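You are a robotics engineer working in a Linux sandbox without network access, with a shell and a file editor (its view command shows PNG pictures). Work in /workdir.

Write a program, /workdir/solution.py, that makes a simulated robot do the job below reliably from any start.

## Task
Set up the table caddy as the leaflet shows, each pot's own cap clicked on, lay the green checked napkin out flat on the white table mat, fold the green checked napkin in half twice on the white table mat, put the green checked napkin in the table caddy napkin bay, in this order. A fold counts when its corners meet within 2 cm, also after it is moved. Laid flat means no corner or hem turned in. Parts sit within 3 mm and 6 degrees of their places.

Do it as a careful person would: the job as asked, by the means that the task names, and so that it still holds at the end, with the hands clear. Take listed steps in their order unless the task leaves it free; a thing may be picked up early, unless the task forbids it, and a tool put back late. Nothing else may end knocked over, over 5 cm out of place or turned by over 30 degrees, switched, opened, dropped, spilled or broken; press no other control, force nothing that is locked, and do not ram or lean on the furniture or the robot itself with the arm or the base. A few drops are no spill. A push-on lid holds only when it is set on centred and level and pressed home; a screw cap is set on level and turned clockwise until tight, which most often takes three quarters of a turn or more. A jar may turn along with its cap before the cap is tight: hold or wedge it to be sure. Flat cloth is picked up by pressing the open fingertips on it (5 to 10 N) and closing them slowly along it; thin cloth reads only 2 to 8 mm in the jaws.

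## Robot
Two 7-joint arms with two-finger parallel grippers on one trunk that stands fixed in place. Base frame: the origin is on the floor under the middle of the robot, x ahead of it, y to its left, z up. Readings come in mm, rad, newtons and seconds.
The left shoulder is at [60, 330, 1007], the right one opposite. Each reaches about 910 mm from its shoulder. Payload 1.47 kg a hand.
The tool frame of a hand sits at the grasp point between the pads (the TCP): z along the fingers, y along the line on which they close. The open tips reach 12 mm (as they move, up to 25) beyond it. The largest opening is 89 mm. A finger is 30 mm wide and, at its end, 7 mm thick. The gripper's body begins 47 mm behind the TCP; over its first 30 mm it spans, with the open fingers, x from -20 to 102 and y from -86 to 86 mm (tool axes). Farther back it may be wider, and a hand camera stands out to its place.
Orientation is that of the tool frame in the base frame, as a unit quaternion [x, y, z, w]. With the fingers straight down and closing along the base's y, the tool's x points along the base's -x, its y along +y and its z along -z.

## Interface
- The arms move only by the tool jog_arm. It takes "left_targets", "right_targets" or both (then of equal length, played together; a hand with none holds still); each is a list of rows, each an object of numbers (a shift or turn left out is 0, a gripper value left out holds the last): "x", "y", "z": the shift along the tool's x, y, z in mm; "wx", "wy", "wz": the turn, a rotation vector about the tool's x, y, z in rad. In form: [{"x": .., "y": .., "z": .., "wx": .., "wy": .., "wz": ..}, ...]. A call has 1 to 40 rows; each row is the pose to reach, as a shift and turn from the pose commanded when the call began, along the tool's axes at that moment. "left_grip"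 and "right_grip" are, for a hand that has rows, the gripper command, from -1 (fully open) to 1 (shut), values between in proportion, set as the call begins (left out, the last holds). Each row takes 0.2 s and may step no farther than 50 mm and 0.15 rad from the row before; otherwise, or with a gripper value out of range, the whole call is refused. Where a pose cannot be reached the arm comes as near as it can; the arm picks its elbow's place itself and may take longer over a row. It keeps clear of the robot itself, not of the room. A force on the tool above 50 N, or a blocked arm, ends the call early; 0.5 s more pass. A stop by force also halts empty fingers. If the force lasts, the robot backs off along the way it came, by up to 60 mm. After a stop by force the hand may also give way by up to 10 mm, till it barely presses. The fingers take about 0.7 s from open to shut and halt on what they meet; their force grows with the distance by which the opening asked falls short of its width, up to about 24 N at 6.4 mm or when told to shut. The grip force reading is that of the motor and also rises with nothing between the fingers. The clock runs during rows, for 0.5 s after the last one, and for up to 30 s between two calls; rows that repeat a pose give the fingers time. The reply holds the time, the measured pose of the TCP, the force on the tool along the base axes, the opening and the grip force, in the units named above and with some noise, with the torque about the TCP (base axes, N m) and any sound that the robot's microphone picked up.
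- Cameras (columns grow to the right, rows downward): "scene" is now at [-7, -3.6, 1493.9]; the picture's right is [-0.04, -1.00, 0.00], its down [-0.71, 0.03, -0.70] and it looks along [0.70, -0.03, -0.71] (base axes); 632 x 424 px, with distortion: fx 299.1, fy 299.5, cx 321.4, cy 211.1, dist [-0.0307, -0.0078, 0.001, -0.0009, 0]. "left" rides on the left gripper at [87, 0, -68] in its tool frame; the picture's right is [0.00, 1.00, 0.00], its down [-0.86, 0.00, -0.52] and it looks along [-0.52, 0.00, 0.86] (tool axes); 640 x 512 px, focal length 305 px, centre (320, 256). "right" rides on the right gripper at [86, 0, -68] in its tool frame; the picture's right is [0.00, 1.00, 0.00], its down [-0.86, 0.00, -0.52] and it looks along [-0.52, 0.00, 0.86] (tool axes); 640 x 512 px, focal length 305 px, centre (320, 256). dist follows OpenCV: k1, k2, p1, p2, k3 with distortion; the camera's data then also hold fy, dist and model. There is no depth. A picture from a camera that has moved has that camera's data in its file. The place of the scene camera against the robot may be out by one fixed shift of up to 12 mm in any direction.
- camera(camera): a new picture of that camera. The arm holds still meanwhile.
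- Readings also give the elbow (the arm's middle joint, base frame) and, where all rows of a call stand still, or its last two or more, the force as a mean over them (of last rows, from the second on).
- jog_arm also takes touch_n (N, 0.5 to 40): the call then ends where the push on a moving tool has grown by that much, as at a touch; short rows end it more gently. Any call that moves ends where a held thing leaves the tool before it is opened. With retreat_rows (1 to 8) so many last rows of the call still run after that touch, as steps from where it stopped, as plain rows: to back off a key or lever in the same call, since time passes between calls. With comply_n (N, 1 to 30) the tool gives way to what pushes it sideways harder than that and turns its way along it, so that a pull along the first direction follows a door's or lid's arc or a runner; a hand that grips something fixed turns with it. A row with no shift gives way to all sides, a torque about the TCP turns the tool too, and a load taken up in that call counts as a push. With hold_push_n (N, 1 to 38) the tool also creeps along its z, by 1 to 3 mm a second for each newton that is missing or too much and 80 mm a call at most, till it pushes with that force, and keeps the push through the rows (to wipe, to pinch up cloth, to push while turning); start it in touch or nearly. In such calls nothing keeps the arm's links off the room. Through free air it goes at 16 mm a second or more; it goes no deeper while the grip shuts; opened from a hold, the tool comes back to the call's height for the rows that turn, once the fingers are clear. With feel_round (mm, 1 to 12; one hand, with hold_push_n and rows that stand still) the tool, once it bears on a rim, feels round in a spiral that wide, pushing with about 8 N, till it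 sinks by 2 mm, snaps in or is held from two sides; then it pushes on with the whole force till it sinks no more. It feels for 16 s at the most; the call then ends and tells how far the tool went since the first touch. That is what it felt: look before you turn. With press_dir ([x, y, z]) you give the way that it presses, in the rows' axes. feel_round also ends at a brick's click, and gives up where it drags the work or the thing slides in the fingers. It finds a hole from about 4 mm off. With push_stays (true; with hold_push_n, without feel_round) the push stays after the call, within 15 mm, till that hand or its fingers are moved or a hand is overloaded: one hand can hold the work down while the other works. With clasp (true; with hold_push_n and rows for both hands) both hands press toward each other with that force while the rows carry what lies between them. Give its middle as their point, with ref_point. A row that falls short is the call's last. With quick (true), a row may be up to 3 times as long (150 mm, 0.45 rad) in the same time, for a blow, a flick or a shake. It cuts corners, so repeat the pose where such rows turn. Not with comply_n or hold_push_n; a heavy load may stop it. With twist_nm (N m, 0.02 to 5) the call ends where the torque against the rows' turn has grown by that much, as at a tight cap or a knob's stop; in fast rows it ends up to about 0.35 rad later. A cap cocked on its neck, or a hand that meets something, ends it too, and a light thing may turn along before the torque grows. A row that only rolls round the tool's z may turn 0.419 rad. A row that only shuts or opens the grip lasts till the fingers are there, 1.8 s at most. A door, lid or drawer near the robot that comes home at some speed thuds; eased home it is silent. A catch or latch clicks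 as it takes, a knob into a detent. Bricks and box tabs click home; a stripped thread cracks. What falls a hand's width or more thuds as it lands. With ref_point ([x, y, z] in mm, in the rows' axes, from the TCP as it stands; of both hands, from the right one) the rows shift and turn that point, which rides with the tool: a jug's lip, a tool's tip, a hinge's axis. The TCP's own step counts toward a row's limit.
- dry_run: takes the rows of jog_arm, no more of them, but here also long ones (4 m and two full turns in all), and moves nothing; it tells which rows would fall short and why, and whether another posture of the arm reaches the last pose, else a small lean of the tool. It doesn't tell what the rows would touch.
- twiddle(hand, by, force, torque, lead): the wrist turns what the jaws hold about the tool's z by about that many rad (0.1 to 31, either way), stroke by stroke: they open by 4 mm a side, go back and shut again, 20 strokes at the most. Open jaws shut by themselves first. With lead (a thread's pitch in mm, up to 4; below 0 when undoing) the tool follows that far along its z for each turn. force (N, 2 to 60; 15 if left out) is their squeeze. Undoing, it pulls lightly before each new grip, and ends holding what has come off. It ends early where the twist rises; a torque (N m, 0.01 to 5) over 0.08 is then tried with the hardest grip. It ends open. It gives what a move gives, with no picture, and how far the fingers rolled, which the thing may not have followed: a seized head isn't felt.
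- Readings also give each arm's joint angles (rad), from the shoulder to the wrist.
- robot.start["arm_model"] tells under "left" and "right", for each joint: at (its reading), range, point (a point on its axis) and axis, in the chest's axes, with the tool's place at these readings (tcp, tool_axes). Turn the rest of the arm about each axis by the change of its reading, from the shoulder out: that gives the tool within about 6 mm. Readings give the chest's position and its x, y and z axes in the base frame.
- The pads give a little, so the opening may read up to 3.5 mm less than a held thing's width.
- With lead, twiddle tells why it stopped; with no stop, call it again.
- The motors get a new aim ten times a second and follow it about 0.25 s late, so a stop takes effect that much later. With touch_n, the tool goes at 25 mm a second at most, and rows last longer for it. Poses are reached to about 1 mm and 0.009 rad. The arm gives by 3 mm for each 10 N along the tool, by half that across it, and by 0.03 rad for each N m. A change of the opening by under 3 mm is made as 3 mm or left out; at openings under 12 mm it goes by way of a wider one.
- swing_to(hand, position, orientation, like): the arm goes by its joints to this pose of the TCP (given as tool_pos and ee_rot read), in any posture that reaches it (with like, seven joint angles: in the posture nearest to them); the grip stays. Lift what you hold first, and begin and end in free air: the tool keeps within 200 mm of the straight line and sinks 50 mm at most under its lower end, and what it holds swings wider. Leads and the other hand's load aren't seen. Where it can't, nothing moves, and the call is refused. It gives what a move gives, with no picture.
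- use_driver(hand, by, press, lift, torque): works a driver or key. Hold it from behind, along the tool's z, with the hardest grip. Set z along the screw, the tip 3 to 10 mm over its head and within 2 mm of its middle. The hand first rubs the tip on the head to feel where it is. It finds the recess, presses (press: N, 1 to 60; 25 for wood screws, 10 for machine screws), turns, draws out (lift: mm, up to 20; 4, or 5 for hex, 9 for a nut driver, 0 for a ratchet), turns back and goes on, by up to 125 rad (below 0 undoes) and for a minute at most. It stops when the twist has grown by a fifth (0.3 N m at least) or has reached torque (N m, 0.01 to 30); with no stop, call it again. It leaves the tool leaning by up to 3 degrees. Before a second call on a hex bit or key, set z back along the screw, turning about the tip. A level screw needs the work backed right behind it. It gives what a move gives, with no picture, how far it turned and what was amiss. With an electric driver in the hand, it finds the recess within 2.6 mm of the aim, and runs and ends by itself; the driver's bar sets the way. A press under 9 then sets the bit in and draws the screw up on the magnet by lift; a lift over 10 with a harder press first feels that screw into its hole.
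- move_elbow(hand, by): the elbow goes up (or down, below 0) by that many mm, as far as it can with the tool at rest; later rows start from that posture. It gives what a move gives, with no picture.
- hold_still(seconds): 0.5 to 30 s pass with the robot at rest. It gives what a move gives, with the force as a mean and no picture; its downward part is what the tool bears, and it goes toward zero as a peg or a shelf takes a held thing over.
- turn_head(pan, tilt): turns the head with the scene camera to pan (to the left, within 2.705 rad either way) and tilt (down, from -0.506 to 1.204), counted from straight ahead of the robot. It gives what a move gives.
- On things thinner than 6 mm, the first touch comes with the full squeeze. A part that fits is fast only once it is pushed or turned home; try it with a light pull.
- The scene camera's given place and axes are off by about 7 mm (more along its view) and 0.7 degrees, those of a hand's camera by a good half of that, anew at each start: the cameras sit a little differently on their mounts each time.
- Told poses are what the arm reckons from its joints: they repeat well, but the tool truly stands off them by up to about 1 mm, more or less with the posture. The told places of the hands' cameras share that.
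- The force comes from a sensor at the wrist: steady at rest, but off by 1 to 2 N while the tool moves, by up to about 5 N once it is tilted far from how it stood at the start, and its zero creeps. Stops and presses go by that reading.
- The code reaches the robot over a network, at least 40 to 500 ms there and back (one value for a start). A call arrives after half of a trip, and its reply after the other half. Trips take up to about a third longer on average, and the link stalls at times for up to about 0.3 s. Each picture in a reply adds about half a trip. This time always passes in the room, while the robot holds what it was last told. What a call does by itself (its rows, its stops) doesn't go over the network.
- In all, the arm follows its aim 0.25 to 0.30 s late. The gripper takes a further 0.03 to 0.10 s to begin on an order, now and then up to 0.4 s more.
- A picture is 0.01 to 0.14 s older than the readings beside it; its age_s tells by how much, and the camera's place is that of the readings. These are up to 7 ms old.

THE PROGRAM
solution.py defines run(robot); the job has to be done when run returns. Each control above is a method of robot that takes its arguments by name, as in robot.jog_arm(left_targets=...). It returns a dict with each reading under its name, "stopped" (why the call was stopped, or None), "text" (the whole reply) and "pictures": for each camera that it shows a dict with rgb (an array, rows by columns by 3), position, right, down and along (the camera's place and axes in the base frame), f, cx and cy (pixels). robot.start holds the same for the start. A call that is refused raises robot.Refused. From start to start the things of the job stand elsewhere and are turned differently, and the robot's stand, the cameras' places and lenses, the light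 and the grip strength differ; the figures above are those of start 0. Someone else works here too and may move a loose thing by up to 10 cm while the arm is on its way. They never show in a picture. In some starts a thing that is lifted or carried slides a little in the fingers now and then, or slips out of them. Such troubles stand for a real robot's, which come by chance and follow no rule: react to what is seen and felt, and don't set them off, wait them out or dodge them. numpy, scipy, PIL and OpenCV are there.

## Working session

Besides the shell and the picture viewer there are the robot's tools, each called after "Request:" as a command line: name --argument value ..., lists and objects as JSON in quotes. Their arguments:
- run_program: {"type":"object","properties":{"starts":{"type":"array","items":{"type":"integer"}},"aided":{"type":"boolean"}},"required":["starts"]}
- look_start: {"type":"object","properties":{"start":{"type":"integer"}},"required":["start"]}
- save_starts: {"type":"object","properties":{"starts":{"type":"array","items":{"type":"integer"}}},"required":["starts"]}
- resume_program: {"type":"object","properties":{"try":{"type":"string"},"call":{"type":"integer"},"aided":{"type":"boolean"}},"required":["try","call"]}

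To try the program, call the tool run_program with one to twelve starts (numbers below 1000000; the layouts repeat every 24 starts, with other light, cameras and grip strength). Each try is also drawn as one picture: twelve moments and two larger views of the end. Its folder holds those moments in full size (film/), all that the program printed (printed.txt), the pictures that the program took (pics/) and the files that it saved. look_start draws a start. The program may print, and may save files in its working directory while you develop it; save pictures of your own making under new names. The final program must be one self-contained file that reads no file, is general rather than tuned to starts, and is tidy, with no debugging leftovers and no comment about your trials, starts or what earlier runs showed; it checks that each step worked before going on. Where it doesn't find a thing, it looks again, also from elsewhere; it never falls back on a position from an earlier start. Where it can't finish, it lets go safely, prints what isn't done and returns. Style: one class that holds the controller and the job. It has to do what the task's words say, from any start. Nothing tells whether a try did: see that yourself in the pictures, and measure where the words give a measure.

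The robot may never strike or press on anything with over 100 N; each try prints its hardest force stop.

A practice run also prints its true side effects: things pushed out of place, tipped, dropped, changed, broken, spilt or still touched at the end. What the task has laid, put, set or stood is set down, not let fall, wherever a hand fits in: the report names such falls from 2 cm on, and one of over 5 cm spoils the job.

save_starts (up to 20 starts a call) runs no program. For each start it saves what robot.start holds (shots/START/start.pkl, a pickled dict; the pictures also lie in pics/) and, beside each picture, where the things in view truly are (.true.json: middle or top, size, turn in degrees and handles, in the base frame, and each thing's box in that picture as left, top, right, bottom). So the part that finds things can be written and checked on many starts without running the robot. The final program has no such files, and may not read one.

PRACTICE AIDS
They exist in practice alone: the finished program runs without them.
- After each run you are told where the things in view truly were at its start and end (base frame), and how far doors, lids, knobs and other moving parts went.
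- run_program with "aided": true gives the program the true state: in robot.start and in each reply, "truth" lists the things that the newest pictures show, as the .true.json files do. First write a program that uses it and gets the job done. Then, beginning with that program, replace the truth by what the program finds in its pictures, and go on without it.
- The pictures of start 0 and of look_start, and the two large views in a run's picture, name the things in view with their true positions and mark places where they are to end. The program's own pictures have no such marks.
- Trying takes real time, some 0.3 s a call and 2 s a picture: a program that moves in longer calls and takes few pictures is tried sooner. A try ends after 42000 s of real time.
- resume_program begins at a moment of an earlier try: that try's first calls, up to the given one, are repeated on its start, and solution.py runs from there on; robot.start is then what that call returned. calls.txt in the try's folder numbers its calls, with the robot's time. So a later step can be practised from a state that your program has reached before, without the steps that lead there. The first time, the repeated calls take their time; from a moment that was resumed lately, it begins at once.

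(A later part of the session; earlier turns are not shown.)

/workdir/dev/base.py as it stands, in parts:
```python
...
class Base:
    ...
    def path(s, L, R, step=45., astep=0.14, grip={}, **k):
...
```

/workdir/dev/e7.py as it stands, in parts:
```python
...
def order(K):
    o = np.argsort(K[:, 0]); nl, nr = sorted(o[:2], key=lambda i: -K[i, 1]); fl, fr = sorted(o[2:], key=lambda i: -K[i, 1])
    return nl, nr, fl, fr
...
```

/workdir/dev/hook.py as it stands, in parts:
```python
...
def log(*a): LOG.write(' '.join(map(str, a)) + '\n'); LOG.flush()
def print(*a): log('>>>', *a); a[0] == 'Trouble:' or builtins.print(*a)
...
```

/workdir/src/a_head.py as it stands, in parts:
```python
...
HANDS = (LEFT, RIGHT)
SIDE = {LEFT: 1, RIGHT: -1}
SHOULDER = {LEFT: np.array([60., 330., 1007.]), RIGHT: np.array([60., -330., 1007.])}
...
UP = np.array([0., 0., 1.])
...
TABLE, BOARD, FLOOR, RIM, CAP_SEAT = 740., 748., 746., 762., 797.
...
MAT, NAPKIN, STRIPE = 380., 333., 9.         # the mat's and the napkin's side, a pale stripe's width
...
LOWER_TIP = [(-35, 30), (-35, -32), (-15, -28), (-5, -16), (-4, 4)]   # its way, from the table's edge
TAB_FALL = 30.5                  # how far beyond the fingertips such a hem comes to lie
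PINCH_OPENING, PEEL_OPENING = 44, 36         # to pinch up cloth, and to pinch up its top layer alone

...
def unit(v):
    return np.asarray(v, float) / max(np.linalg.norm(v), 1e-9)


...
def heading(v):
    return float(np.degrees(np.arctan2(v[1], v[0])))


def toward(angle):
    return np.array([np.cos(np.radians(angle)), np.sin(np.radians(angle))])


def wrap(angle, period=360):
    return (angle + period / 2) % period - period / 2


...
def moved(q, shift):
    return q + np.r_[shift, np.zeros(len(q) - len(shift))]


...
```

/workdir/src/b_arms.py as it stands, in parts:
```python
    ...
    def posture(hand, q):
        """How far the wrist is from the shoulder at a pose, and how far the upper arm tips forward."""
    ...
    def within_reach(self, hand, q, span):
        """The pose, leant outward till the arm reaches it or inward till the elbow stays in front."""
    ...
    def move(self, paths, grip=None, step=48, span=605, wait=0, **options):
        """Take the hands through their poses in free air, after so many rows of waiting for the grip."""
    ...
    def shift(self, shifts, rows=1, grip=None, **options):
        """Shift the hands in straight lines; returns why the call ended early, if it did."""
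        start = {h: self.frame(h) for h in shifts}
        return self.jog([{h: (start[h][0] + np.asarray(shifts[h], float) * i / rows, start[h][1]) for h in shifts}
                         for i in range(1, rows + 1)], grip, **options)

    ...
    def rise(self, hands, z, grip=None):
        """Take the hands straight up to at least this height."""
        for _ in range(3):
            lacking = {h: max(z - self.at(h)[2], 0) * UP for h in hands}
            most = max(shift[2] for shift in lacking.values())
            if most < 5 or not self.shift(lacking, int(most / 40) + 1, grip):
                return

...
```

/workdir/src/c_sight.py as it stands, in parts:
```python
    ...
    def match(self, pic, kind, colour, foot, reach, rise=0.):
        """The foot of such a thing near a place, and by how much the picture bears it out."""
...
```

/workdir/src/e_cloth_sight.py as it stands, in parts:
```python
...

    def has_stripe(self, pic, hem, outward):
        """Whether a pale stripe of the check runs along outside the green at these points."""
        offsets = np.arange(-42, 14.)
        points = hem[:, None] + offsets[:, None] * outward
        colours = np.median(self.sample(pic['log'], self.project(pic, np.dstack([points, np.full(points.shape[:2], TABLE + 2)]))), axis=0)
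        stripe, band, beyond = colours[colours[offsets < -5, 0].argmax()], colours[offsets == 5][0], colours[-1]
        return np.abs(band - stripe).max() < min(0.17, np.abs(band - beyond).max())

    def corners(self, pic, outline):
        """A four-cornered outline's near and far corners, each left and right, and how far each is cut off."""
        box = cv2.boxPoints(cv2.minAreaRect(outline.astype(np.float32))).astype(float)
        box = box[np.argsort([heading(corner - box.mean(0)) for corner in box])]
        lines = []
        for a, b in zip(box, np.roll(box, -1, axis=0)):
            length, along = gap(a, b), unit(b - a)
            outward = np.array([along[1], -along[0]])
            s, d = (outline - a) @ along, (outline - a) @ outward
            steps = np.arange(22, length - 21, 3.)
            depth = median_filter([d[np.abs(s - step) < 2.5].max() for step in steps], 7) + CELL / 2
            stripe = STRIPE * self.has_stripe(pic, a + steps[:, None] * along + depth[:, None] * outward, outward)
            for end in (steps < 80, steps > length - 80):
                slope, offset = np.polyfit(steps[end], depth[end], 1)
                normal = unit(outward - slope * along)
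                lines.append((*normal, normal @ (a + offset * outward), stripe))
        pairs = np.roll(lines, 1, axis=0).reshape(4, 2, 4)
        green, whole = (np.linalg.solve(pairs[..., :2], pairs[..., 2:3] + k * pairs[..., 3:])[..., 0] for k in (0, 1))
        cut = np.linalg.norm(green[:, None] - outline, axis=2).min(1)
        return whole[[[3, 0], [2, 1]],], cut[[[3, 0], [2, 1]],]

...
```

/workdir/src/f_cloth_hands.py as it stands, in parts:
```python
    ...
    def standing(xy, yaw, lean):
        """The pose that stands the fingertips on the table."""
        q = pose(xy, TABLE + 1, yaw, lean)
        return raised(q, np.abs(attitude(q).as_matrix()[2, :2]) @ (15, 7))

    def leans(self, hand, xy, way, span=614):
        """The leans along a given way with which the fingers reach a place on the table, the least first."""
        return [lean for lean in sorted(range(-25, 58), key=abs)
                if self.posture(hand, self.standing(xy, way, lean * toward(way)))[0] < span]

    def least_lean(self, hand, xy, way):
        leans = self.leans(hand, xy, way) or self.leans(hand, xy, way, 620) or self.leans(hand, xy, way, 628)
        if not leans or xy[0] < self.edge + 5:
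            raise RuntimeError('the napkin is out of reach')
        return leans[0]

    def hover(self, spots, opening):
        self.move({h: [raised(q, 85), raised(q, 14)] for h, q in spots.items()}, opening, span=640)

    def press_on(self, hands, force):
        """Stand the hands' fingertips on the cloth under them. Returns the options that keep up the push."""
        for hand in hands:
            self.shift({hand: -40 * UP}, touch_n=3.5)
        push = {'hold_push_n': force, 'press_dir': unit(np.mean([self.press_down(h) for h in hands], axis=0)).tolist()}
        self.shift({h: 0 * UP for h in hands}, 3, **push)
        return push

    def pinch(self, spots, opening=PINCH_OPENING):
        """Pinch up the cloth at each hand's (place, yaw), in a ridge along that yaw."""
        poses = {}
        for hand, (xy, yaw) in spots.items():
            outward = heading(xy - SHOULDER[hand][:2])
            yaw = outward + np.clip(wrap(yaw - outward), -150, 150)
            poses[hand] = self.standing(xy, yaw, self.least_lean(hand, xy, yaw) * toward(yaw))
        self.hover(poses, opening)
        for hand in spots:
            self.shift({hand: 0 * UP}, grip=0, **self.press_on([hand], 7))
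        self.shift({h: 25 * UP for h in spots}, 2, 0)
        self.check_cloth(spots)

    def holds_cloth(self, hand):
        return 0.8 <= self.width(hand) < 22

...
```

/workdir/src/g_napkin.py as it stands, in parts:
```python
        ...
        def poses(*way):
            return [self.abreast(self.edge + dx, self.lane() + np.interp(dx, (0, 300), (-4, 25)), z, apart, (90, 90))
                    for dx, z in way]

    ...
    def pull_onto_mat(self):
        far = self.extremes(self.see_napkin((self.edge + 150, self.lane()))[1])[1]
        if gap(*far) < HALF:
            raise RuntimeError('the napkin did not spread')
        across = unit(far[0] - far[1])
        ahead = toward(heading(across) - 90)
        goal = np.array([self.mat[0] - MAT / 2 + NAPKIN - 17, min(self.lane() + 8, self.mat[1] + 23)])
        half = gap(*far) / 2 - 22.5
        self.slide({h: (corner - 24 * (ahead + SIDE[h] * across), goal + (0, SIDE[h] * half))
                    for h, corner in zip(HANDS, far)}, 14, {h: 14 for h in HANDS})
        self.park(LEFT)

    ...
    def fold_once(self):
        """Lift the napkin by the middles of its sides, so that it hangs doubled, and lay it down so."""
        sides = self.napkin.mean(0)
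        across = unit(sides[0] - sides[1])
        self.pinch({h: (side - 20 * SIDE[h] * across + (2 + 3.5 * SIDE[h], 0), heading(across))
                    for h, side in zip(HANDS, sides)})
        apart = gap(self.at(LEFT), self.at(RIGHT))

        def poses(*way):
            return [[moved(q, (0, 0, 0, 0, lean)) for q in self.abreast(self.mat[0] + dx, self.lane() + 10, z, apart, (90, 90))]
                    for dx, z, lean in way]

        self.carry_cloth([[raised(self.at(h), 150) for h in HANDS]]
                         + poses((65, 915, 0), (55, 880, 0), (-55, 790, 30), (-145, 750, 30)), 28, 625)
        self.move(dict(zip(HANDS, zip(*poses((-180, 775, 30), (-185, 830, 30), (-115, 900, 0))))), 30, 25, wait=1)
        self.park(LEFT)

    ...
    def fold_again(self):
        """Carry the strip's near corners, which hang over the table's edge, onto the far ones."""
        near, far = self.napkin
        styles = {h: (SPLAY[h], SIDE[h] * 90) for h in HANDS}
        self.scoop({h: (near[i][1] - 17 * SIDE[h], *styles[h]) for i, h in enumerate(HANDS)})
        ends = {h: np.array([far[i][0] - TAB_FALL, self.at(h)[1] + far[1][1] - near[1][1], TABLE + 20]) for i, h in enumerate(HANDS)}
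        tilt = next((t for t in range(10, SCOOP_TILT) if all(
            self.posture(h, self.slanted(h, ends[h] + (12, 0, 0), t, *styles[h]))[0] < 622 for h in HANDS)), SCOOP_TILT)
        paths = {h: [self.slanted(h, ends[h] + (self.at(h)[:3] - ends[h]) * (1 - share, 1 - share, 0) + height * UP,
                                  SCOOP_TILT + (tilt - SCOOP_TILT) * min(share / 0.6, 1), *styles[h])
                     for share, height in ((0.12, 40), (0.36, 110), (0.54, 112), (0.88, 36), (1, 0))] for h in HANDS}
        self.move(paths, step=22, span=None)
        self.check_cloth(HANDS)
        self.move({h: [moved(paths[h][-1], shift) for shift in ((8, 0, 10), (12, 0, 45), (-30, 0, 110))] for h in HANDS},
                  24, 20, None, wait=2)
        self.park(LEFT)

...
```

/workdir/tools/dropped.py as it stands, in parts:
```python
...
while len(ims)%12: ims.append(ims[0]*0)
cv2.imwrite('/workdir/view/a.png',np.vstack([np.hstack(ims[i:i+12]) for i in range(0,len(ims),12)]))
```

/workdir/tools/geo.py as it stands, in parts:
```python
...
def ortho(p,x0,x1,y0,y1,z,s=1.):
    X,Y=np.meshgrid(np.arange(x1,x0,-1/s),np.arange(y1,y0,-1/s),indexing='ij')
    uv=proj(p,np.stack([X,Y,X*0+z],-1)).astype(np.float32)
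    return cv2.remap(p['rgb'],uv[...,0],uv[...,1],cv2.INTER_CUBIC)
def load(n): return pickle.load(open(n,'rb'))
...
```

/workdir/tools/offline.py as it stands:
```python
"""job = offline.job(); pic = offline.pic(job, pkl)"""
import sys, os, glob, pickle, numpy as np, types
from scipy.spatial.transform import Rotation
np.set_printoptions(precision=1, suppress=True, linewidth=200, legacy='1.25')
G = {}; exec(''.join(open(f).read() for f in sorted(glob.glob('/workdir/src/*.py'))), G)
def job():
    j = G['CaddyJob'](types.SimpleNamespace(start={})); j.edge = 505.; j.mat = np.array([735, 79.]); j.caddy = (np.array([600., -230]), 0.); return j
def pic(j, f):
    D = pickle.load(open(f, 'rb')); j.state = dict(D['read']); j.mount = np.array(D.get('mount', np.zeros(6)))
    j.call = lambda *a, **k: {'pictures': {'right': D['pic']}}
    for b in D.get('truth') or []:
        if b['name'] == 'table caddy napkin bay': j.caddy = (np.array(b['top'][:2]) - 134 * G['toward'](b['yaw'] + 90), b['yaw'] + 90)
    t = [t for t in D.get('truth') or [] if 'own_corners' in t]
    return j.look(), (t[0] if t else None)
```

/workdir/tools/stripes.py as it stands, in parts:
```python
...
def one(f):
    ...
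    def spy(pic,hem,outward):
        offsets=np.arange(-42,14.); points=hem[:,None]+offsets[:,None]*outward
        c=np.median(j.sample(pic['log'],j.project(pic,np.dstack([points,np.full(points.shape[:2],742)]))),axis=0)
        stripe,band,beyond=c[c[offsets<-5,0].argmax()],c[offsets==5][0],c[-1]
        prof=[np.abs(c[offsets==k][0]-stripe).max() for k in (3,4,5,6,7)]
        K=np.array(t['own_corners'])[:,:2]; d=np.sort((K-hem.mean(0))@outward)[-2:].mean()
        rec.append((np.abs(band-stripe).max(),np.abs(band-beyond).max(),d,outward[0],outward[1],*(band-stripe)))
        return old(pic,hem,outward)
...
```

```bash
cd /workdir && python3 - <<'EOF'
import pickle,numpy as np
np.set_printoptions(precision=2,suppress=True,linewidth=200)
R=pickle.load(open('/tmp/stripes.pkl','rb'))
n=0;bad=[0,0];
for f,r in R:
    kind=f.split('_')[-1][:-4]
    fit=np.minimum(.17,r[:,1])-r[:,0]
    old=fit>0; new=fit>np.maximum(0,np.roll(fit,2))
    for i in range(4):
        d=r[i,2]; across=abs(r[i,4])>.7
        # sides whose two true corners lie on them
        valid=kind=='flat' or (kind=='fold1' and across) or (kind=='turned' and not across)
        if not valid or not -5<d<14: continue
        n+=1
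        e=[abs(d-9*x[i])>6 for x in (old,new)]
        bad[0]+=e[0]; bad[1]+=e[1]
        if any(e): print(f.split('runs/')[1],r[i],old[i],new[i],'opp',r[(i+2)%4,:3])
print(n,bad)
EOF
```

```text
028_start16/p42_flat.pkl [ 0.01  0.38  1.89  0.    1.    0.01 -0.01 -0.  ] True True opp [  0.19   0.15 -16.09]
028_start16/p60_flat.pkl [ 0.01  0.34  2.77 -0.02 -1.    0.01 -0.01  0.01] True True opp [  0.14   0.23 -15.43]
028_start19/p29_flat.pkl [ 0.4   0.01  6.93  1.   -0.    0.38  0.31  0.4 ] False False opp [0.11 0.1  5.76]
028_start21/p27_flat.pkl [ 0.35  0.01  6.11  1.   -0.01  0.35  0.28  0.35] False False opp [0.02 0.1  4.53]
028_start21/p61_flat.pkl [ 0.02  0.29  2.43  0.02  1.    0.   -0.02 -0.  ] True True opp [0.29 0.01 0.79]
028_start20/p27_flat.pkl [ 0.33  0.06  6.89  1.   -0.02  0.31  0.24  0.33] False False opp [0.11 0.37 4.98]
028_start20/p61_flat.pkl [ 0.04  0.32  2.11  1.   -0.    0.04  0.02  0.04] True True opp [0.12 0.36 3.97]
028_start21/p62_fold1.pkl [0.03 0.16 0.58 0.   1.   0.03 0.01 0.03] True True opp [ 0.17  0.04 -3.65]
028_start15/p31_turned.pkl [ 0.04  0.36  2.09 -1.   -0.    0.01 -0.03 -0.04] True True opp [ 0.35  0.05 -0.46]
028_start21/p29_turned.pkl [ 0.03  0.36  2.4  -1.   -0.    0.03  0.02  0.01] True True opp [0.3  0.05 0.55]
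029_start58/p14_flat.pkl [ 0.07  0.24  2.75 -0.01 -1.   -0.07 -0.07 -0.07] True True opp [ 0.39  0.01 -3.7 ]
029_start58/p11_flat.pkl [ 0.07  0.3   1.88 -0.01 -1.   -0.05 -0.07 -0.07] True True opp [ 0.41  0.04 -5.17]
029_start58/p11_flat.pkl [ 0.03  0.3   1.87 -1.    0.01  0.03  0.02  0.03] True True opp [ 0.19  0.14 -3.4 ]
029_start59/p09_flat.pkl [ 0.36  0.01  6.3   1.   -0.02  0.32  0.26  0.36] False False opp [0.03 0.18 5.56]
029_start55/p09_flat.pkl [ 0.37  0.01  6.53  1.   -0.02  0.34  0.27  0.37] False False opp [0.06 0.3  5.14]
029_start54/p12_flat.pkl [ 0.07  0.24  0.48 -0.03 -1.   -0.04 -0.06 -0.07] True True opp [ 0.35  0.07 -0.75]
029_start54/p09_flat.pkl [ 0.06  0.22  0.06 -0.01 -1.   -0.03 -0.05 -0.06] True True opp [ 0.36  0.01 -0.86]
029_start48/p09_flat.pkl [ 0.38  0.01  6.39  1.   -0.    0.37  0.3   0.38] False False opp [0.05 0.3  5.9 ]
029_start52/p09_flat.pkl [ 0.06  0.21  1.41  0.   -1.   -0.04 -0.06 -0.05] True True opp [ 0.36  0.03 -2.74]
029_start51/p09_flat.pkl [ 0.39  0.01  6.01  1.   -0.    0.36  0.3   0.39] False False opp [0.04 0.27 5.61]
032_start76/p09_flat.pkl [ 0.38  0.01  7.66  1.   -0.    0.35  0.29  0.38] False False opp [0.08 0.29 6.17]
032_start74/p09_flat.pkl [ 0.33  0.02  6.71  1.   -0.    0.33  0.25  0.32] False False opp [0.05 0.17 5.08]
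032_start73/p10_flat.pkl [ 0.01  0.34 -1.13 -0.01 -1.   -0.   -0.01 -0.01] True True opp [0.36 0.09 0.22]
032_start73/p13_flat.pkl [ 0.01  0.33 -1.28  0.   -1.    0.01 -0.01  0.  ] True True opp [0.28 0.19 0.84]
032_start74/p10_fold1.pkl [ 0.15  0.36  0.57 -0.01  1.    0.15  0.    0.02] True False opp [0.03 0.18 9.89]
032_start78/p10_fold1.pkl [ 0.16  0.2   1.66 -0.01  1.    0.15 -0.05 -0.16] True False opp [0.01 0.36 7.36]
036_start97/p33_flat.pkl [ 0.34  0.04  7.33  1.   -0.    0.32  0.25  0.34] False False opp [0.05 0.23 3.01]
036_start95/p69_flat.pkl [ 0.38  0.01  7.81  1.   -0.    0.35  0.28  0.38] False False opp [0.08 0.15 5.34]
036_start96/p34_flat.pkl [ 0.38  0.    6.33  1.   -0.    0.36  0.29  0.38] False False opp [0.06 0.3  5.4 ]
036_start102/p36_fold1.pkl [ 0.15  0.26  0.16 -0.01  1.    0.15 -0.03 -0.08] True False opp [0.02 0.35 9.21]
036_start97/p35_turned.pkl [ 0.01  0.39  2.33 -1.   -0.02  0.01 -0.   -0.01] True True opp [0.29 0.07 1.99]
037_start108/p27_flat.pkl [ 0.35  0.01  6.72  1.   -0.01  0.33  0.29  0.35] False False opp [0.05 0.36 5.77]
037_start115/p48_flat.pkl [ 0.05  0.32 -0.53  0.   -1.   -0.03 -0.05 -0.04] True True opp [0.36 0.05 1.02]
037_start113/p49_flat.pkl [ 0.02  0.37  2.37 -0.03 -1.   -0.01 -0.02 -0.02] True True opp [ 0.35  0.02 -2.2 ]
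037_start116/p28_flat.pkl [0.33 0.03 6.17 1.   0.01 0.32 0.25 0.33] False False opp [0.02 0.3  4.94]
037_start105/p68_flat.pkl [ 0.02  0.36 -1.88 -0.06 -1.   -0.   -0.02 -0.01] True True opp [  0.36   0.24 -15.73]
037_start106/p31_flat.pkl [ 0.1   0.25  2.71 -1.   -0.   -0.06 -0.09 -0.1 ] True True opp [0.38 0.02 4.33]
037_start115/p57_fold1.pkl [ 0.1   0.25  0.61  0.   -1.   -0.07 -0.07 -0.1 ] True True opp [ 0.32  0.63 -1.5 ]
037_start115/p38_fold1.pkl [ 0.07  0.14 -0.03 -0.05 -1.   -0.04 -0.06 -0.07] True True opp [ 0.26  0.1  -2.66]
037_start116/p52_fold1.pkl [0.05 0.27 1.99 0.   1.   0.04 0.03 0.05] True True opp [  0.21   0.02 -12.15]
037_start106/p32_fold1.pkl [ 0.14  0.21 -2.85 -0.01  1.    0.14 -0.04 -0.14] True False opp [0.01 0.35 6.81]
037_start116/p30_turned.pkl [ 0.08  0.32  2.57 -1.    0.01  0.08  0.04  0.05] True True opp [ 0.35  0.05 -0.37]
657 [np.int64(42), np.int64(38)]
```

```bash
cd /workdir && python3 - <<'EOF'
import re
def sub(f,a,b):
    s=open(f).read(); assert s.count(a)==1,(f,a,s.count(a)); open(f,'w').write(s.replace(a,b))
E='src/e_cloth_sight.py'
sub(E,'''    def has_stripe(self, pic, hem, outward):
        """Whether a pale stripe of the check runs along outside the green at these points."""''','''    def stripe_merit(self, pic, hem, outward):
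        """Above 0 where a pale stripe of the check seems to run along outside the green at these points."""''')
sub(E,'''        return np.abs(band - stripe).max() < min(0.17, np.abs(band - beyond).max())''','''        return min(0.17, np.abs(band - beyond).max()) - np.abs(band - stripe).max()''')
sub(E,'''        lines = []
''','''        lines, merits = [], []
''')
sub(E,'''            stripe = STRIPE * self.has_stripe(pic, a + steps[:, None] * along + depth[:, None] * outward, outward)
''','''            merits.append(self.stripe_merit(pic, a + steps[:, None] * along + depth[:, None] * outward, outward))
''')
sub(E,'''                lines.append((*normal, normal @ (a + offset * outward), stripe))
        pairs = np.roll(lines, 1, axis=0).reshape(4, 2, 4)
''','''                lines.append((*normal, normal @ (a + offset * outward)))
        striped = np.array(merits) > np.maximum(np.roll(merits, 2), 0)    # never two opposite sides
        pairs = np.roll(np.c_[lines, STRIPE * striped.repeat(2)], 1, axis=0).reshape(4, 2, 4)
''')
F='src/f_cloth_hands.py'
sub(F,'''        poses = {}
        for hand, (xy, yaw) in spots.items():
            outward = heading(xy - SHOULDER[hand][:2])
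            yaw = outward + np.clip(wrap(yaw - outward), -150, 150)
            poses[hand] = self.standing(xy, yaw, self.least_lean(hand, xy, yaw) * toward(yaw))
        self.hover(poses, opening)
        for hand in spots:
            self.shift({hand: 0 * UP}, grip=0, **self.press_on([hand], 7))
        self.shift({h: 25 * UP for h in spots}, 2, 0)
''','''        middle = np.mean([xy for xy, _ in spots.values()], axis=0)

        def stand(hand, inset):
            xy, yaw = spots[hand]
            xy, outward = xy + inset * unit(middle - xy), heading(xy - SHOULDER[hand][:2])
            yaw = outward + np.clip(wrap(yaw - outward), -150, 150)
            return self.standing(xy, yaw, self.least_lean(hand, xy, yaw) * toward(yaw))

        self.hover({h: stand(h, 0) for h in spots}, opening)
        for hand in spots:
            for inset in (0, 7, 14):
                if inset:
                    self.rise([hand], TABLE + 40)
                    self.hover({hand: stand(hand, inset)}, opening)
                self.shift({hand: 0 * UP}, grip=0, **self.press_on([hand], 7))
                if self.holds_cloth(hand):
                    break
        self.shift({h: 25 * UP for h in spots}, 2, 0)
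''')
sub(F,'''"""Pinch up the cloth at each hand's (place, yaw), in a ridge along that yaw."""''','''"""Pinch up the cloth at each hand's (place, yaw), in a ridge along that yaw; after a miss, farther in."""''')
G='src/g_napkin.py'
sub(G,'''goal + (0, SIDE[h] * half))''','''goal + SIDE[h] * np.array([3.5, half]))''')
sub(G,'''        self.pinch({h: (side - 20 * SIDE[h] * across + (2 + 3.5 * SIDE[h], 0), heading(across))
                    for h, side in zip(HANDS, sides)})''','''        self.pinch({h: (side + inset * across + (2, 0), heading(across)) for h, side, inset in zip(HANDS, sides, (-20, 23))})''')
sub(G,'''far[1][1] - near[1][1], TABLE + 20])''','''far[1][1] - near[1][1], TABLE + 22])''')
sub(G,'''        self.move({h: [moved(paths[h][-1], shift) for shift in ((8, 0, 10), (12, 0, 45), (-30, 0, 110))] for h in HANDS},
                  24, 20, None, wait=2)''','''        self.move({h: [moved(paths[h][-1], shift) for shift in HEM_RELEASE] for h in HANDS}, 24, 20, 626, wait=3)''')
sub('src/a_head.py','''TAB_FALL = 30.5                  # how far beyond the fingertips such a hem comes to lie
''','''TAB_FALL = 31.                   # how far beyond the fingertips such a hem comes to lie
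HEM_RELEASE = [(9, 0, 8), (25, 0, 16), (25, 0, 45), (-30, 0, 110)]     # the open fingers' way, which tips it forward
''')
EOF
grep -n "def leans" -A12 src/f_cloth_hands.py; python3 - <<'EOF'
import sys; sys.path.insert(0,'/workdir/tools')
import offline, numpy as np
G=offline.G; j=offline.job()
for x,y in ((712,-52),(718,-52),(724,-52),(718,-40),(730,-58)):
    print(x,y,[ (j.leans('right',np.array([x,y]),90,s) or [None])[0] for s in (614,618,622,626)])
for h,q in (('right',[790,-10,762,-87,22,16]),('left',[788,120,762,90,22,0])):
    for s in G['HEM_RELEASE']:
        p=G['moved'](np.array(q,float),s); print(h,np.round(j.posture(h,p)),j.within_reach(h,p,626))
EOF
grep -h "short by\|SHORT" runs/03[67]_*/log.txt | sed 's/^#[0-9]* t=[0-9]* //' | cut -c1-220 | head -30
```

```text
10:    def leans(self, hand, xy, way, span=614):
11-        """The leans along a given way with which the fingers reach a place on the table, the least first."""
12-        return [lean for lean in sorted(range(-25, 58), key=abs)
13-                if self.posture(hand, self.standing(xy, way, lean * toward(way)))[0] < span]
14-
15-    def least_lean(self, hand, xy, way):
16-        leans = self.leans(hand, xy, way) or self.leans(hand, xy, way, 620) or self.leans(hand, xy, way, 628)
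17-        if not leans or xy[0] < self.edge + 5:
18-            raise RuntimeError('the napkin is out of reach')
19-        return leans[0]
20-
21-    def hover(self, spots, opening):
22-        self.move({h: [raised(q, 85), raised(q, 14)] for h, q in spots.items()}, opening, span=640)
712 -52 [12, 9, 7, 4]
718 -52 [16, 13, 10, 8]
724 -52 [20, 17, 14, 11]
718 -40 [18, 16, 13, 10]
730 -58 [24, 21, 17, 14]
right [617.  73.] [799. -10. 770. -87.  22.  16.]
right [632.  78.] [815.  -10.  778.  -87.   23.8  16.8]
right [632.  75.] [815.  -10.  807.  -87.   23.8  16.8]
right [585.  55.] [760. -10. 872. -87.  22.  16.]
left [598.  66.] [797. 120. 770.  90.  22.   0.]
left [614.  70.] [813. 120. 778.  90.  22.   0.]
left [614.  67.] [813. 120. 807.  90.  22.   0.]
left [568.  49.] [758. 120. 872.  90.  22.   0.]
   ! SHORT right 17 1 [-0.2  0.5  0.4  1.7 -0.2  1.  -1.2]
   ! SHORT right 19 1 [-0.3  0.5  0.4  1.7 -0.2  1.  -1.4]
   ! SHORT right 14 1 [-0.3  0.5  0.3  1.9 -0.2  0.8 -1.5]
   ! SHORT right 20 1 [-0.   0.4  0.4  1.8 -0.2  0.9 -1.1]
   ! SHORT right 18 0 [-0.2  0.4  0.3  1.8 -0.1  0.9 -1.8]
   ! SHORT right 18 1 [-0.1  0.5  0.4  1.7 -0.2  1.  -1.3]
   ! SHORT right 18 1 [-0.2  0.5  0.4  1.7 -0.2  1.  -1.4]
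   ! SHORT right 19 0 [-0.3  0.5  0.4  1.7 -0.2  1.  -1.5]
   ! SHORT right 19 1 [-0.1  0.6  0.5  1.6 -0.3  1.  -1. ]
   ! SHORT right 19 1 [-0.2  0.5  0.5  1.7 -0.3  1.  -1.1]
   ! SHORT right 19 1 [-0.3  0.4  0.4  1.8 -0.2  0.9 -1.3]
   ! SHORT right 19 1 [ 0.3  0.4 -0.   1.7  0.   1.  -1.4]
   ! SHORT right 18 1 [ 0.   0.4  0.3  1.8 -0.2  0.9 -1.2]
   ! SHORT right 17 1 [-0.1  0.4  0.4  1.9 -0.2  0.9 -1.4]
   ! SHORT right 18 1 [-0.2  0.4  0.2  1.8 -0.1  0.9 -1.7]
   ! SHORT right 19 1 [ 0.1  0.6  0.3  1.5 -0.2  1.  -1. ]
   ! SHORT right 19 1 [-0.   0.5  0.3  1.7 -0.2  1.  -0.9]
   ! SHORT right 19 1 [-0.   0.5  0.4  1.7 -0.3  1.  -0.9]
   ! SHORT right 15 1 [-0.2  0.5  0.3  1.8 -0.2  0.8 -1.3]
   ! SHORT right 17 0 [-0.   0.5  0.4  1.6 -0.2  1.  -1.2]
   ! SHORT right 19 1 [-0.1  0.5  0.4  1.7 -0.2  1.  -1.3]
   ! SHORT right 19 1 [-0.   0.5  0.4  1.7 -0.2  1.  -1.2]
move<drag l[842,200,753,14,50,12] w=0.0 Fz=6.0 e=229 r[820,-34,753,14,50,12] w=0.0 Fz=4.6 e=-212 ! right hand out of reach, approached as far as the arm can: row 21 (row 21: the arm is stretched; short by 12.0
   ! SHORT left 21 0 [ 0.4  1.1 -0.4  1.3 -1.3  0.1  1.9]
   ! SHORT right 40 0 [ 0.5  1.2 -0.4  1.1 -1.4 -0.1  1.7]
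move<drag l[842,206,754,14,52,13] w=0.0 Fz=5.7 e=228 r[823,-31,754,14,51,13] w=0.0 Fz=5.8 e=-189 ! right hand out of reach, approached as far as the arm can: row 21 (row 21: the arm is stretched; short by 11.0
   ! SHORT left 19 0 [ 0.5  1.1 -0.4  1.3 -1.4  0.1  2. ]
   ! SHORT right 37 0 [ 0.6  1.4 -1.   0.7 -1.7 -0.4  2.6]
shift<rise l[842,207,842,14,51,13] w=58.4 Fz=-0.4 e=253 r[821,-31,811,14,51,13] w=57.6 Fz=-1.8 e=-196 ! right hand out of reach, approached as far as the arm can: row 3 (row 3: the arm is stretched; short by 31.0 m
   ! SHORT left 37 1 [ 0.4  0.9 -0.3  1.4 -1.2  0.2  1.7]
```

```bash
cd /workdir && for s in 108:352:384 112:228:282 106:355:430; do IFS=: read a b c <<< "$s"; echo "== $a"; awk -v b=$b -v c=$c '/^#/{n=substr($1,2)+0} n>=b && n<=c' runs/037_start$a/log.txt | grep "shift<pinch\|hover\|napkin\|STRETCH\|KITE\|look p\|Trouble" | cut -c1-150 | sed 's/\.0//g'; done
```

```text
== 108
#352 t=754 shift<pinch r[682,77,760,15,13,4] w=3.2 Fz=-0.6 e=-177
   STRETCH 420 293
   look p54_mid after #358
   napkin mid [[680, 279, 741], [725, 297, 741], [778, -23, 741], [760, 3, 741]] 0.49 804
>>> Trouble: no second corner is bare
   look p55_look_down after #363
   napkin look_down [[679, 279, 741], [723, 297, 741], [778, -23, 741], [760, 3, 741]] 0.52 762
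#364 t=778 move<hover l[778,275,766,0,50,0] w=0 Fz=-1.5 e=273 r[820,28,766,0,50,0] w=0 Fz=-1.5 e=-148
   look p56_look_down after #372
   napkin look_down [[524, 277, 742], [561, 293, 741], [618, -29, 741], [610, 2, 741]] 0.52 757
>>> Trouble: the napkin is out of reach
   look p57_look_down after #376
   napkin look_down [[524, 277, 742], [561, 293, 741], [618, -29, 741], [610, 2, 741]] 0.52 757
>>> Trouble: the napkin is out of reach
   look p58_look_down after #380
   napkin look_down [[524, 277, 742], [561, 293, 741], [618, -29, 741], [610, 2, 741]] 0.52 757
>>> Trouble: the napkin is out of reach
   look p59_look_down after #384
   napkin look_down [[524, 277, 742], [561, 293, 741], [618, -29, 741], [610, 2, 741]] 0.52 757
>>> Trouble: the napkin is out of reach
== 112
   look p45_look_down after #229
   napkin look_down [[700, -129, 747], [710, -118, 749], [711, -116, 750], [710, -122, 751]] 0.27 762
#230 t=476 move<hover r[721,-159,755,-12,0,0] w=36 Fz=-0.1 e=-231
#233 t=484 shift<pinch r[723,-158,750,-12,0,0] w=2.4 Fz=7.2 e=-232
#234 t=485 shift<pinch r[721,-159,769,-12,0,0] w=2.4 Fz=-0.2 e=-233
   look p46_look_down after #240
   napkin look_down [[665, 124, 741], [798, 19, 741], [644, 104, 741], [596, 230, 740]] 0.33 797
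#242 t=508 move<hover l[634,247,756,129,0,0] w=36.4 Fz=0.5 e=260
#245 t=516 shift<pinch l[635,246,743,128,0,0] w=1.9 Fz=7.2 e=259
#246 t=517 shift<pinch l[634,246,763,129,0,0] w=1.9 Fz=-0.6 e=261
   look p47_kite after #250
   napkin kite [[642, 166, 742], [753, 90, 741], [651, 214, 748], [641, 385, 741]] 0.42 782
   KITE 324
   look p48_kite after #256
   napkin kite [[615, 167, 741], [732, 92, 741], [621, 220, 750], [621, 388, 741]] 0.43 782
   KITE 314
#261 t=557 move<hover l[721,95,758,-85,1,-7] w=36 Fz=-0.3 e=280
#264 t=566 shift<pinch l[722,95,744,-85,1,-7] w=0 Fz=6.1 e=279
#265 t=567 shift<pinch l[721,96,762,-85,1,-7] w=0 Fz=-0.4 e=280
>>> Trouble: the napkin is not in the fingers
   look p49_look_down after #270
   napkin look_down [[615, 160, 741], [747, 99, 741], [630, 212, 741], [613, 386, 744]] 0.44 772
>>> Trouble: the napkin is out of reach
   look p50_look_down after #274
   napkin look_down [[615, 160, 741], [747, 99, 741], [630, 212, 741], [613, 386, 744]] 0.44 772
>>> Trouble: the napkin is out of reach
   look p51_look_down after #278
   napkin look_down [[615, 160, 741], [747, 99, 741], [630, 212, 741], [613, 386, 744]] 0.44 772
>>> Trouble: the napkin is out of reach
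   look p52_look_down after #282
   napkin look_down [[615, 160, 741], [747, 99, 741], [630, 212, 741], [613, 386, 744]] 0.44 772
>>> Trouble: the napkin is out of reach
== 106
   look p51_end after #356
   napkin end [[667, -157, 748], [665, -160, 747], [663, -166, 747], [672, -160, 750]] 0.26 763
   look p52_look_down after #358
   napkin look_down [[667, -157, 748], [665, -160, 747], [663, -166, 747], [672, -160, 750]] 0.26 763
   look p53_look_down after #360
   napkin look_down [[667, -157, 748], [665, -160, 747], [663, -166, 747], [672, -160, 750]] 0.26 763
   look p54_look_down after #362
   napkin look_down [[667, -157, 748], [665, -160, 747], [663, -166, 747], [672, -160, 750]] 0.26 763
   look p55_look_down after #364
   napkin look_down [[667, -157, 748], [665, -160, 747], [663, -166, 747], [672, -160, 750]] 0.26 763
   look p56_look_down after #366
   napkin look_down [[667, -157, 748], [665, -160, 747], [663, -166, 747], [672, -160, 750]] 0.26 763
#367 t=821 move<hover r[681,-200,756,-8,0,0] w=36 Fz=0.4 e=-245
#370 t=829 shift<pinch r[682,-200,749,-8,0,0] w=0 Fz=6.4 e=-245
#371 t=830 shift<pinch r[681,-200,770,-8,0,0] w=0 Fz=-0.2 e=-247 ! stopped in row 2 (right hand): the held thing left the tool; the commanded pose i
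>>> Trouble: the napkin is not in the fingers
   look p57_look_down after #376
   napkin look_down [[668, -155, 748], [666, -158, 747], [663, -165, 747], [674, -158, 751]] 0.26 763
   look p58_look_down after #378
   napkin look_down [[668, -155, 748], [666, -158, 747], [663, -165, 747], [674, -158, 751]] 0.26 763
   look p59_look_down after #380
   napkin look_down [[668, -155, 748], [666, -158, 747], [663, -165, 747], [674, -158, 751]] 0.26 763
   look p60_look_down after #382
   napkin look_down [[668, -155, 748], [666, -158, 747], [663, -165, 747], [674, -158, 751]] 0.26 763
   look p61_look_down after #384
   napkin look_down [[668, -155, 748], [666, -158, 747], [663, -165, 747], [674, -158, 751]] 0.26 763
#385 t=846 move<hover r[679,-203,753,-8,0,0] w=35.6 Fz=0 e=-239
#388 t=850 shift<pinch r[682,-203,751,-8,0,0] w=4.3 Fz=7.8 e=-239
#389 t=851 shift<pinch r[680,-202,770,-8,0,0] w=3.6 Fz=0.1 e=-241
   look p62_look_down after #395
   napkin look_down [[564, 236, 743], [579, 205, 743], [694, 35, 764], [561, 259, 761]] 0.26 792
#397 t=872 move<hover l[592,261,756,104,0,0] w=36 Fz=0.8 e=281
#400 t=876 shift<pinch l[593,261,746,104,0,0] w=8.9 Fz=8 e=279
#401 t=877 shift<pinch l[592,261,767,104,0,0] w=3.3 Fz=0.3 e=282
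   look p63_kite after #405
   napkin kite [[624, 371, 746], [617, 343, 742], [556, 129, 753], [652, 387, 754]] 0.26 795
   KITE 266
#410 t=900 move<hover l[577,152,756,-160,0,0] w=36.3 Fz=0.2 e=327
#413 t=908 shift<pinch l[578,152,743,-160,0,0] w=2.3 Fz=7.1 e=327
#414 t=909 shift<pinch l[576,152,763,-160,0,0] w=2 Fz=0 e=328
   look p64_kite after #419
   napkin kite [[644, -41, 741], [704, 120, 741], [671, 392, 782], [700, 90, 745]] 0.33 782
   KITE 401
#420 t=927 move<hover r[664,57,758,75,2,8] w=49.5 Fz=0.1 e=-213
#423 t=932 shift<pinch r[666,59,745,75,3,9] w=2.6 Fz=7.7 e=-212
#424 t=932 shift<pinch r[664,57,762,75,2,8] w=2.3 Fz=-0.2 e=-213
   STRETCH 420 339
   look p65_mid after #430
   napkin mid [[762, -51, 741], [895, 57, 741], [843, 325, 812], [891, 52, 753]] 0.27 812
>>> Trouble: the napkin is out of reach
```

```bash
cd /workdir && python3 - <<'EOF'
import sys,glob,pickle,cv2,numpy as np,re
sys.path.insert(0,'/workdir/tools')
from geo import *
ims=[]
for s,first in ((105,52),(110,37),(116,40),(109,45),(106,35)):
  fs=sorted(glob.glob(f'/workdir/runs/037_start{s}/p*_kite.pkl')+glob.glob(f'/workdir/runs/037_start{s}/p*_mid.pkl'),key=lambda f:int(re.findall(r'/p(\d+)',f)[-1]))
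  fs=[f for f in fs if int(re.findall(r'/p(\d+)',f)[-1])>=first][:12]
  for f in fs:
    D=pickle.load(open(f,'rb'))
    box=(500,900,-90,430); sc=0.55
    c=ortho(D['pic'],*box,743,sc)[:,:,::-1].copy()
    for t in D.get('truth') or []:
        for i,q in enumerate(t.get('own_corners',[])):
            uv=(int((box[3]-q[1])*sc),int((box[1]-q[0])*sc)); cv2.circle(c,uv,2,(0,0,255),-1); cv2.putText(c,str(i),uv,0,0.45,(0,0,255),1)
    cv2.putText(c,f'{s} '+f.split('/')[-1][:-4],(4,16),0,0.5,(0,255,255),1); ims.append(c)
  while len(ims)%6: ims.append(ims[0]*0)
cv2.imwrite('/workdir/view/a.png',np.vstack([np.hstack(ims[i:i+6]) for i in range(0,len(ims),6)][:8]))
EOF
```

```text
(no output)
```

View /workdir/view/a.png

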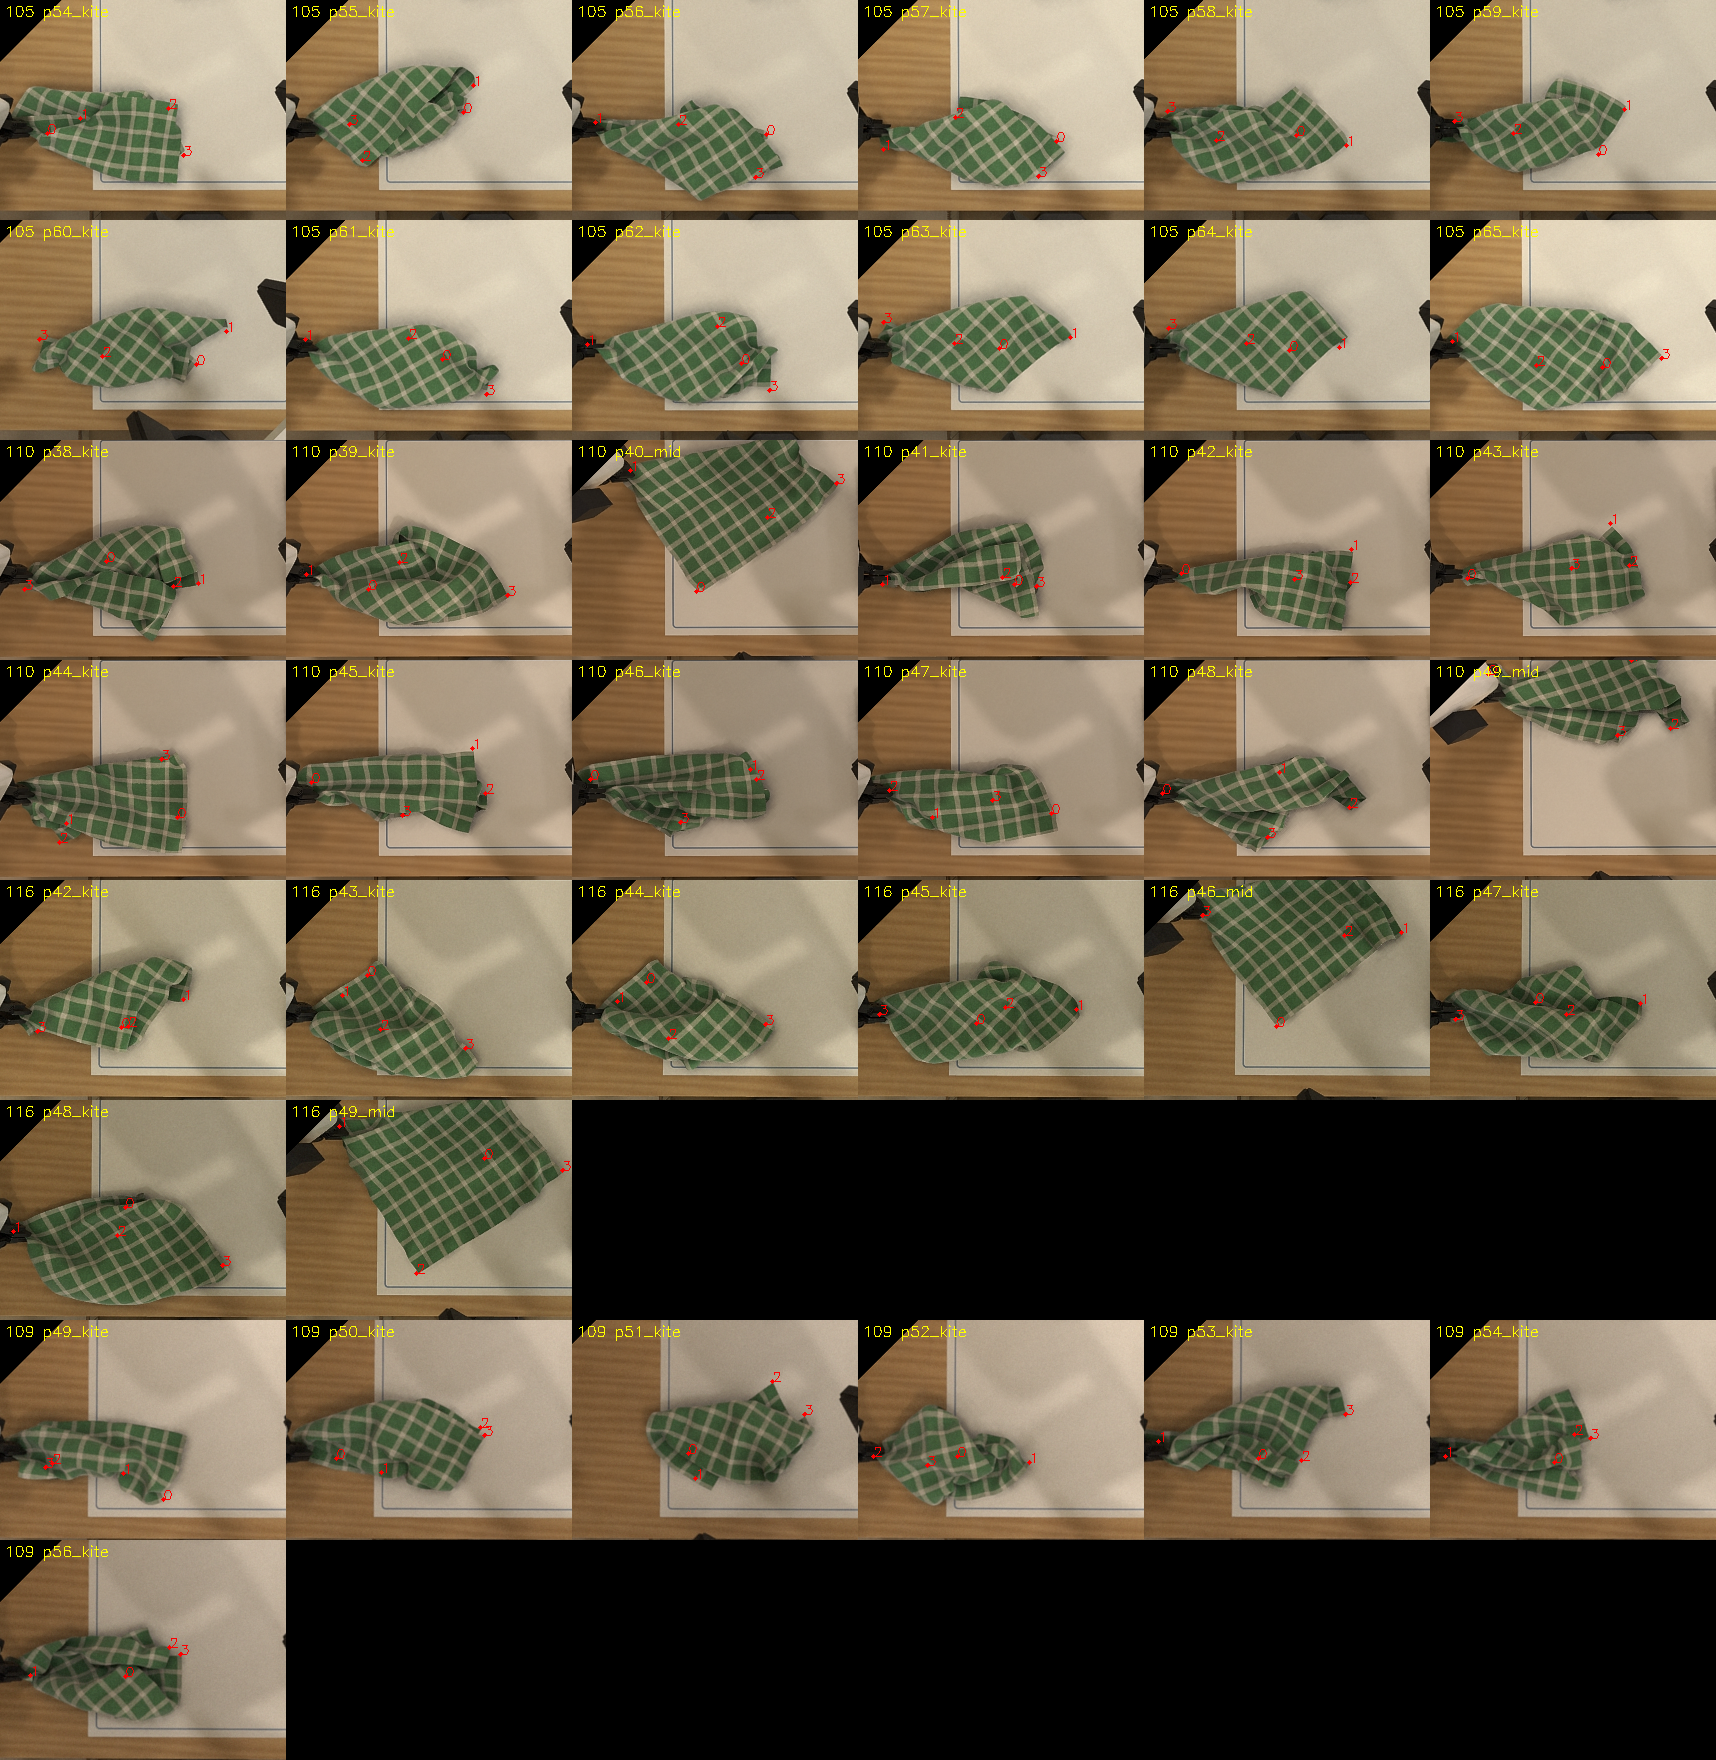

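```bash
cd /workdir && cat > tools/orient.py <<'EOF'
import sys,glob,re,ast,numpy as np
for run in sys.argv[1:]:
  for d in sorted(glob.glob(f'/workdir/runs/{int(run):03d}_*'),key=lambda d:int(re.findall(r'\d+',d)[-1])):
    F=None; n=0; how=''
    for l in open(d+'/log.txt'):
        if 'KITE' in l: how='kite'
        if 'STRETCH 350' in l: s=l.split()[-1]; n+=1; h=how; how='relay'
        m=re.match(r'\s+napkin (\S+) (\[\[.*\]\]) (\S+) (\S+)',l)
        if not m: continue
        K=np.array(ast.literal_eval(m[2]))
        if m[1]=='flat': F=K; top=m[4]
        if m[1]=='fold1' and n>1:
            c=F[:,:2]-F[:,:2].mean(0); order=[int((c@v).argmax()) for v in ((-1,-1),(1,-1),(1,1),(-1,1))]
            face='F' if (order[1]-order[0])%4==1 else 'b'
            D=np.linalg.norm(K[:,None]-K[None],axis=2); nr,fr,fl,nl=order
            u=(F[fr]-F[nr]+F[fl]-F[nl])[:2]/2; v=(F[nl]-F[nr]+F[fl]-F[fr])[:2]/2
            print(face,''.join(map(str,order)),run,d.split('start')[-1],h,'s',s,'lay',n,'nearx',F[[nr,nl],0],'shear %.0f'%(u@v/333),'z',F[order,2].astype(int)-740,'R',(K[fr]-K[nr])[:2],'L',(K[fl]-K[nl])[:2],'=%.0f'%max(D[fr,nr],D[fl,nl]))
EOF
python3 tools/orient.py 28 29 31 32 36 37 | sort
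```

```text
F 0123 28 12 kite s 293 lay 2 nearx [553. 552.] shear 3 z [1 5 1 1] R [4. 6.] L [-1.  4.] =8
F 0123 28 17 relay s 301 lay 2 nearx [553. 552.] shear -7 z [1 4 1 1] R [5. 0.] L [-2. -1.] =8
F 0123 37 107 kite s 286 lay 3 nearx [552. 552.] shear -11 z [1 1 1 2] R [ 1. -7.] L [16. 10.] =19
F 0123 37 108 kite s 282 lay 2 nearx [552. 546.] shear -8 z [1 3 2 1] R [ 1. -3.] L [ 1. -3.] =4
F 0123 37 109 relay s 307 lay 3 nearx [556. 555.] shear -2 z [1 1 1 1] R [4. 1.] L [3. 1.] =4
F 0123 37 113 kite s 279 lay 4 nearx [554. 553.] shear -12 z [7 1 1 1] R [11. -4.] L [ 1. -2.] =12
F 0123 37 113 relay s 307 lay 3 nearx [552. 553.] shear 1 z [3 1 1 1] R [4. 4.] L [-4.  4.] =6
F 1230 37 111 kite s 283 lay 4 nearx [554. 553.] shear -8 z [1 2 1 2] R [  0. -14.] L [ 1. -7.] =14
F 1230 37 114 kite s 285 lay 2 nearx [557. 550.] shear -15 z [10  5  1  1] R [  0. -14.] L [  3. -10.] =16
F 2301 37 116 kite s 291 lay 2 nearx [562. 561.] shear 0 z [ 5  4  1 11] R [ 4. 36.] L [13.  7.] =36
F 3012 28 14 kite s 303 lay 2 nearx [545. 551.] shear -10 z [1 1 1 3] R [-3. -9.] L [  0. -13.] =13
F 3012 28 18 kite s 294 lay 3 nearx [548. 553.] shear -16 z [ 1 10 14  4] R [-3. -9.] L [ -6. -22.] =27
F 3012 28 18 kite s 299 lay 2 nearx [550. 551.] shear -30 z [ 1  1 14  1] R [ 10. -14.] L [-14. -30.] =36
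b 1032 37 105 relay s 303 lay 2 nearx [566. 558.] shear 0 z [1 1 3 1] R [-2. -3.] L [ 2. -4.] =5
b 1032 37 110 relay s 304 lay 2 nearx [560. 555.] shear 1 z [1 1 9 1] R [-5. 10.] L [ 23. -51.] =61
b 1032 37 115 relay s 281 lay 2 nearx [558. 556.] shear 2 z [1 1 1 1] R [88.  1.] L [33. 12.] =88
b 1032 37 115 relay s 298 lay 4 nearx [573. 560.] shear -9 z [24  3  1  1] R [ 34. -33.] L [28. 15.] =47
b 1032 37 115 relay s 308 lay 6 nearx [560. 559.] shear 2 z [9 2 1 1] R [74. -9.] L [34. -3.] =75
b 2103 37 106 kite s 289 lay 3 nearx [558. 557.] shear 2 z [ 1 10  1  1] R [-1.  5.] L [2. 2.] =11
b 3210 28 21 kite s 306 lay 5 nearx [555. 561.] shear -16 z [1 1 1 9] R [-12. -27.] L [  6. -27.] =30
b 3210 37 116 relay s 300 lay 3 nearx [548. 552.] shear -4 z [8 1 1 1] R [ 41. -24.] L [0. 6.] =48
```

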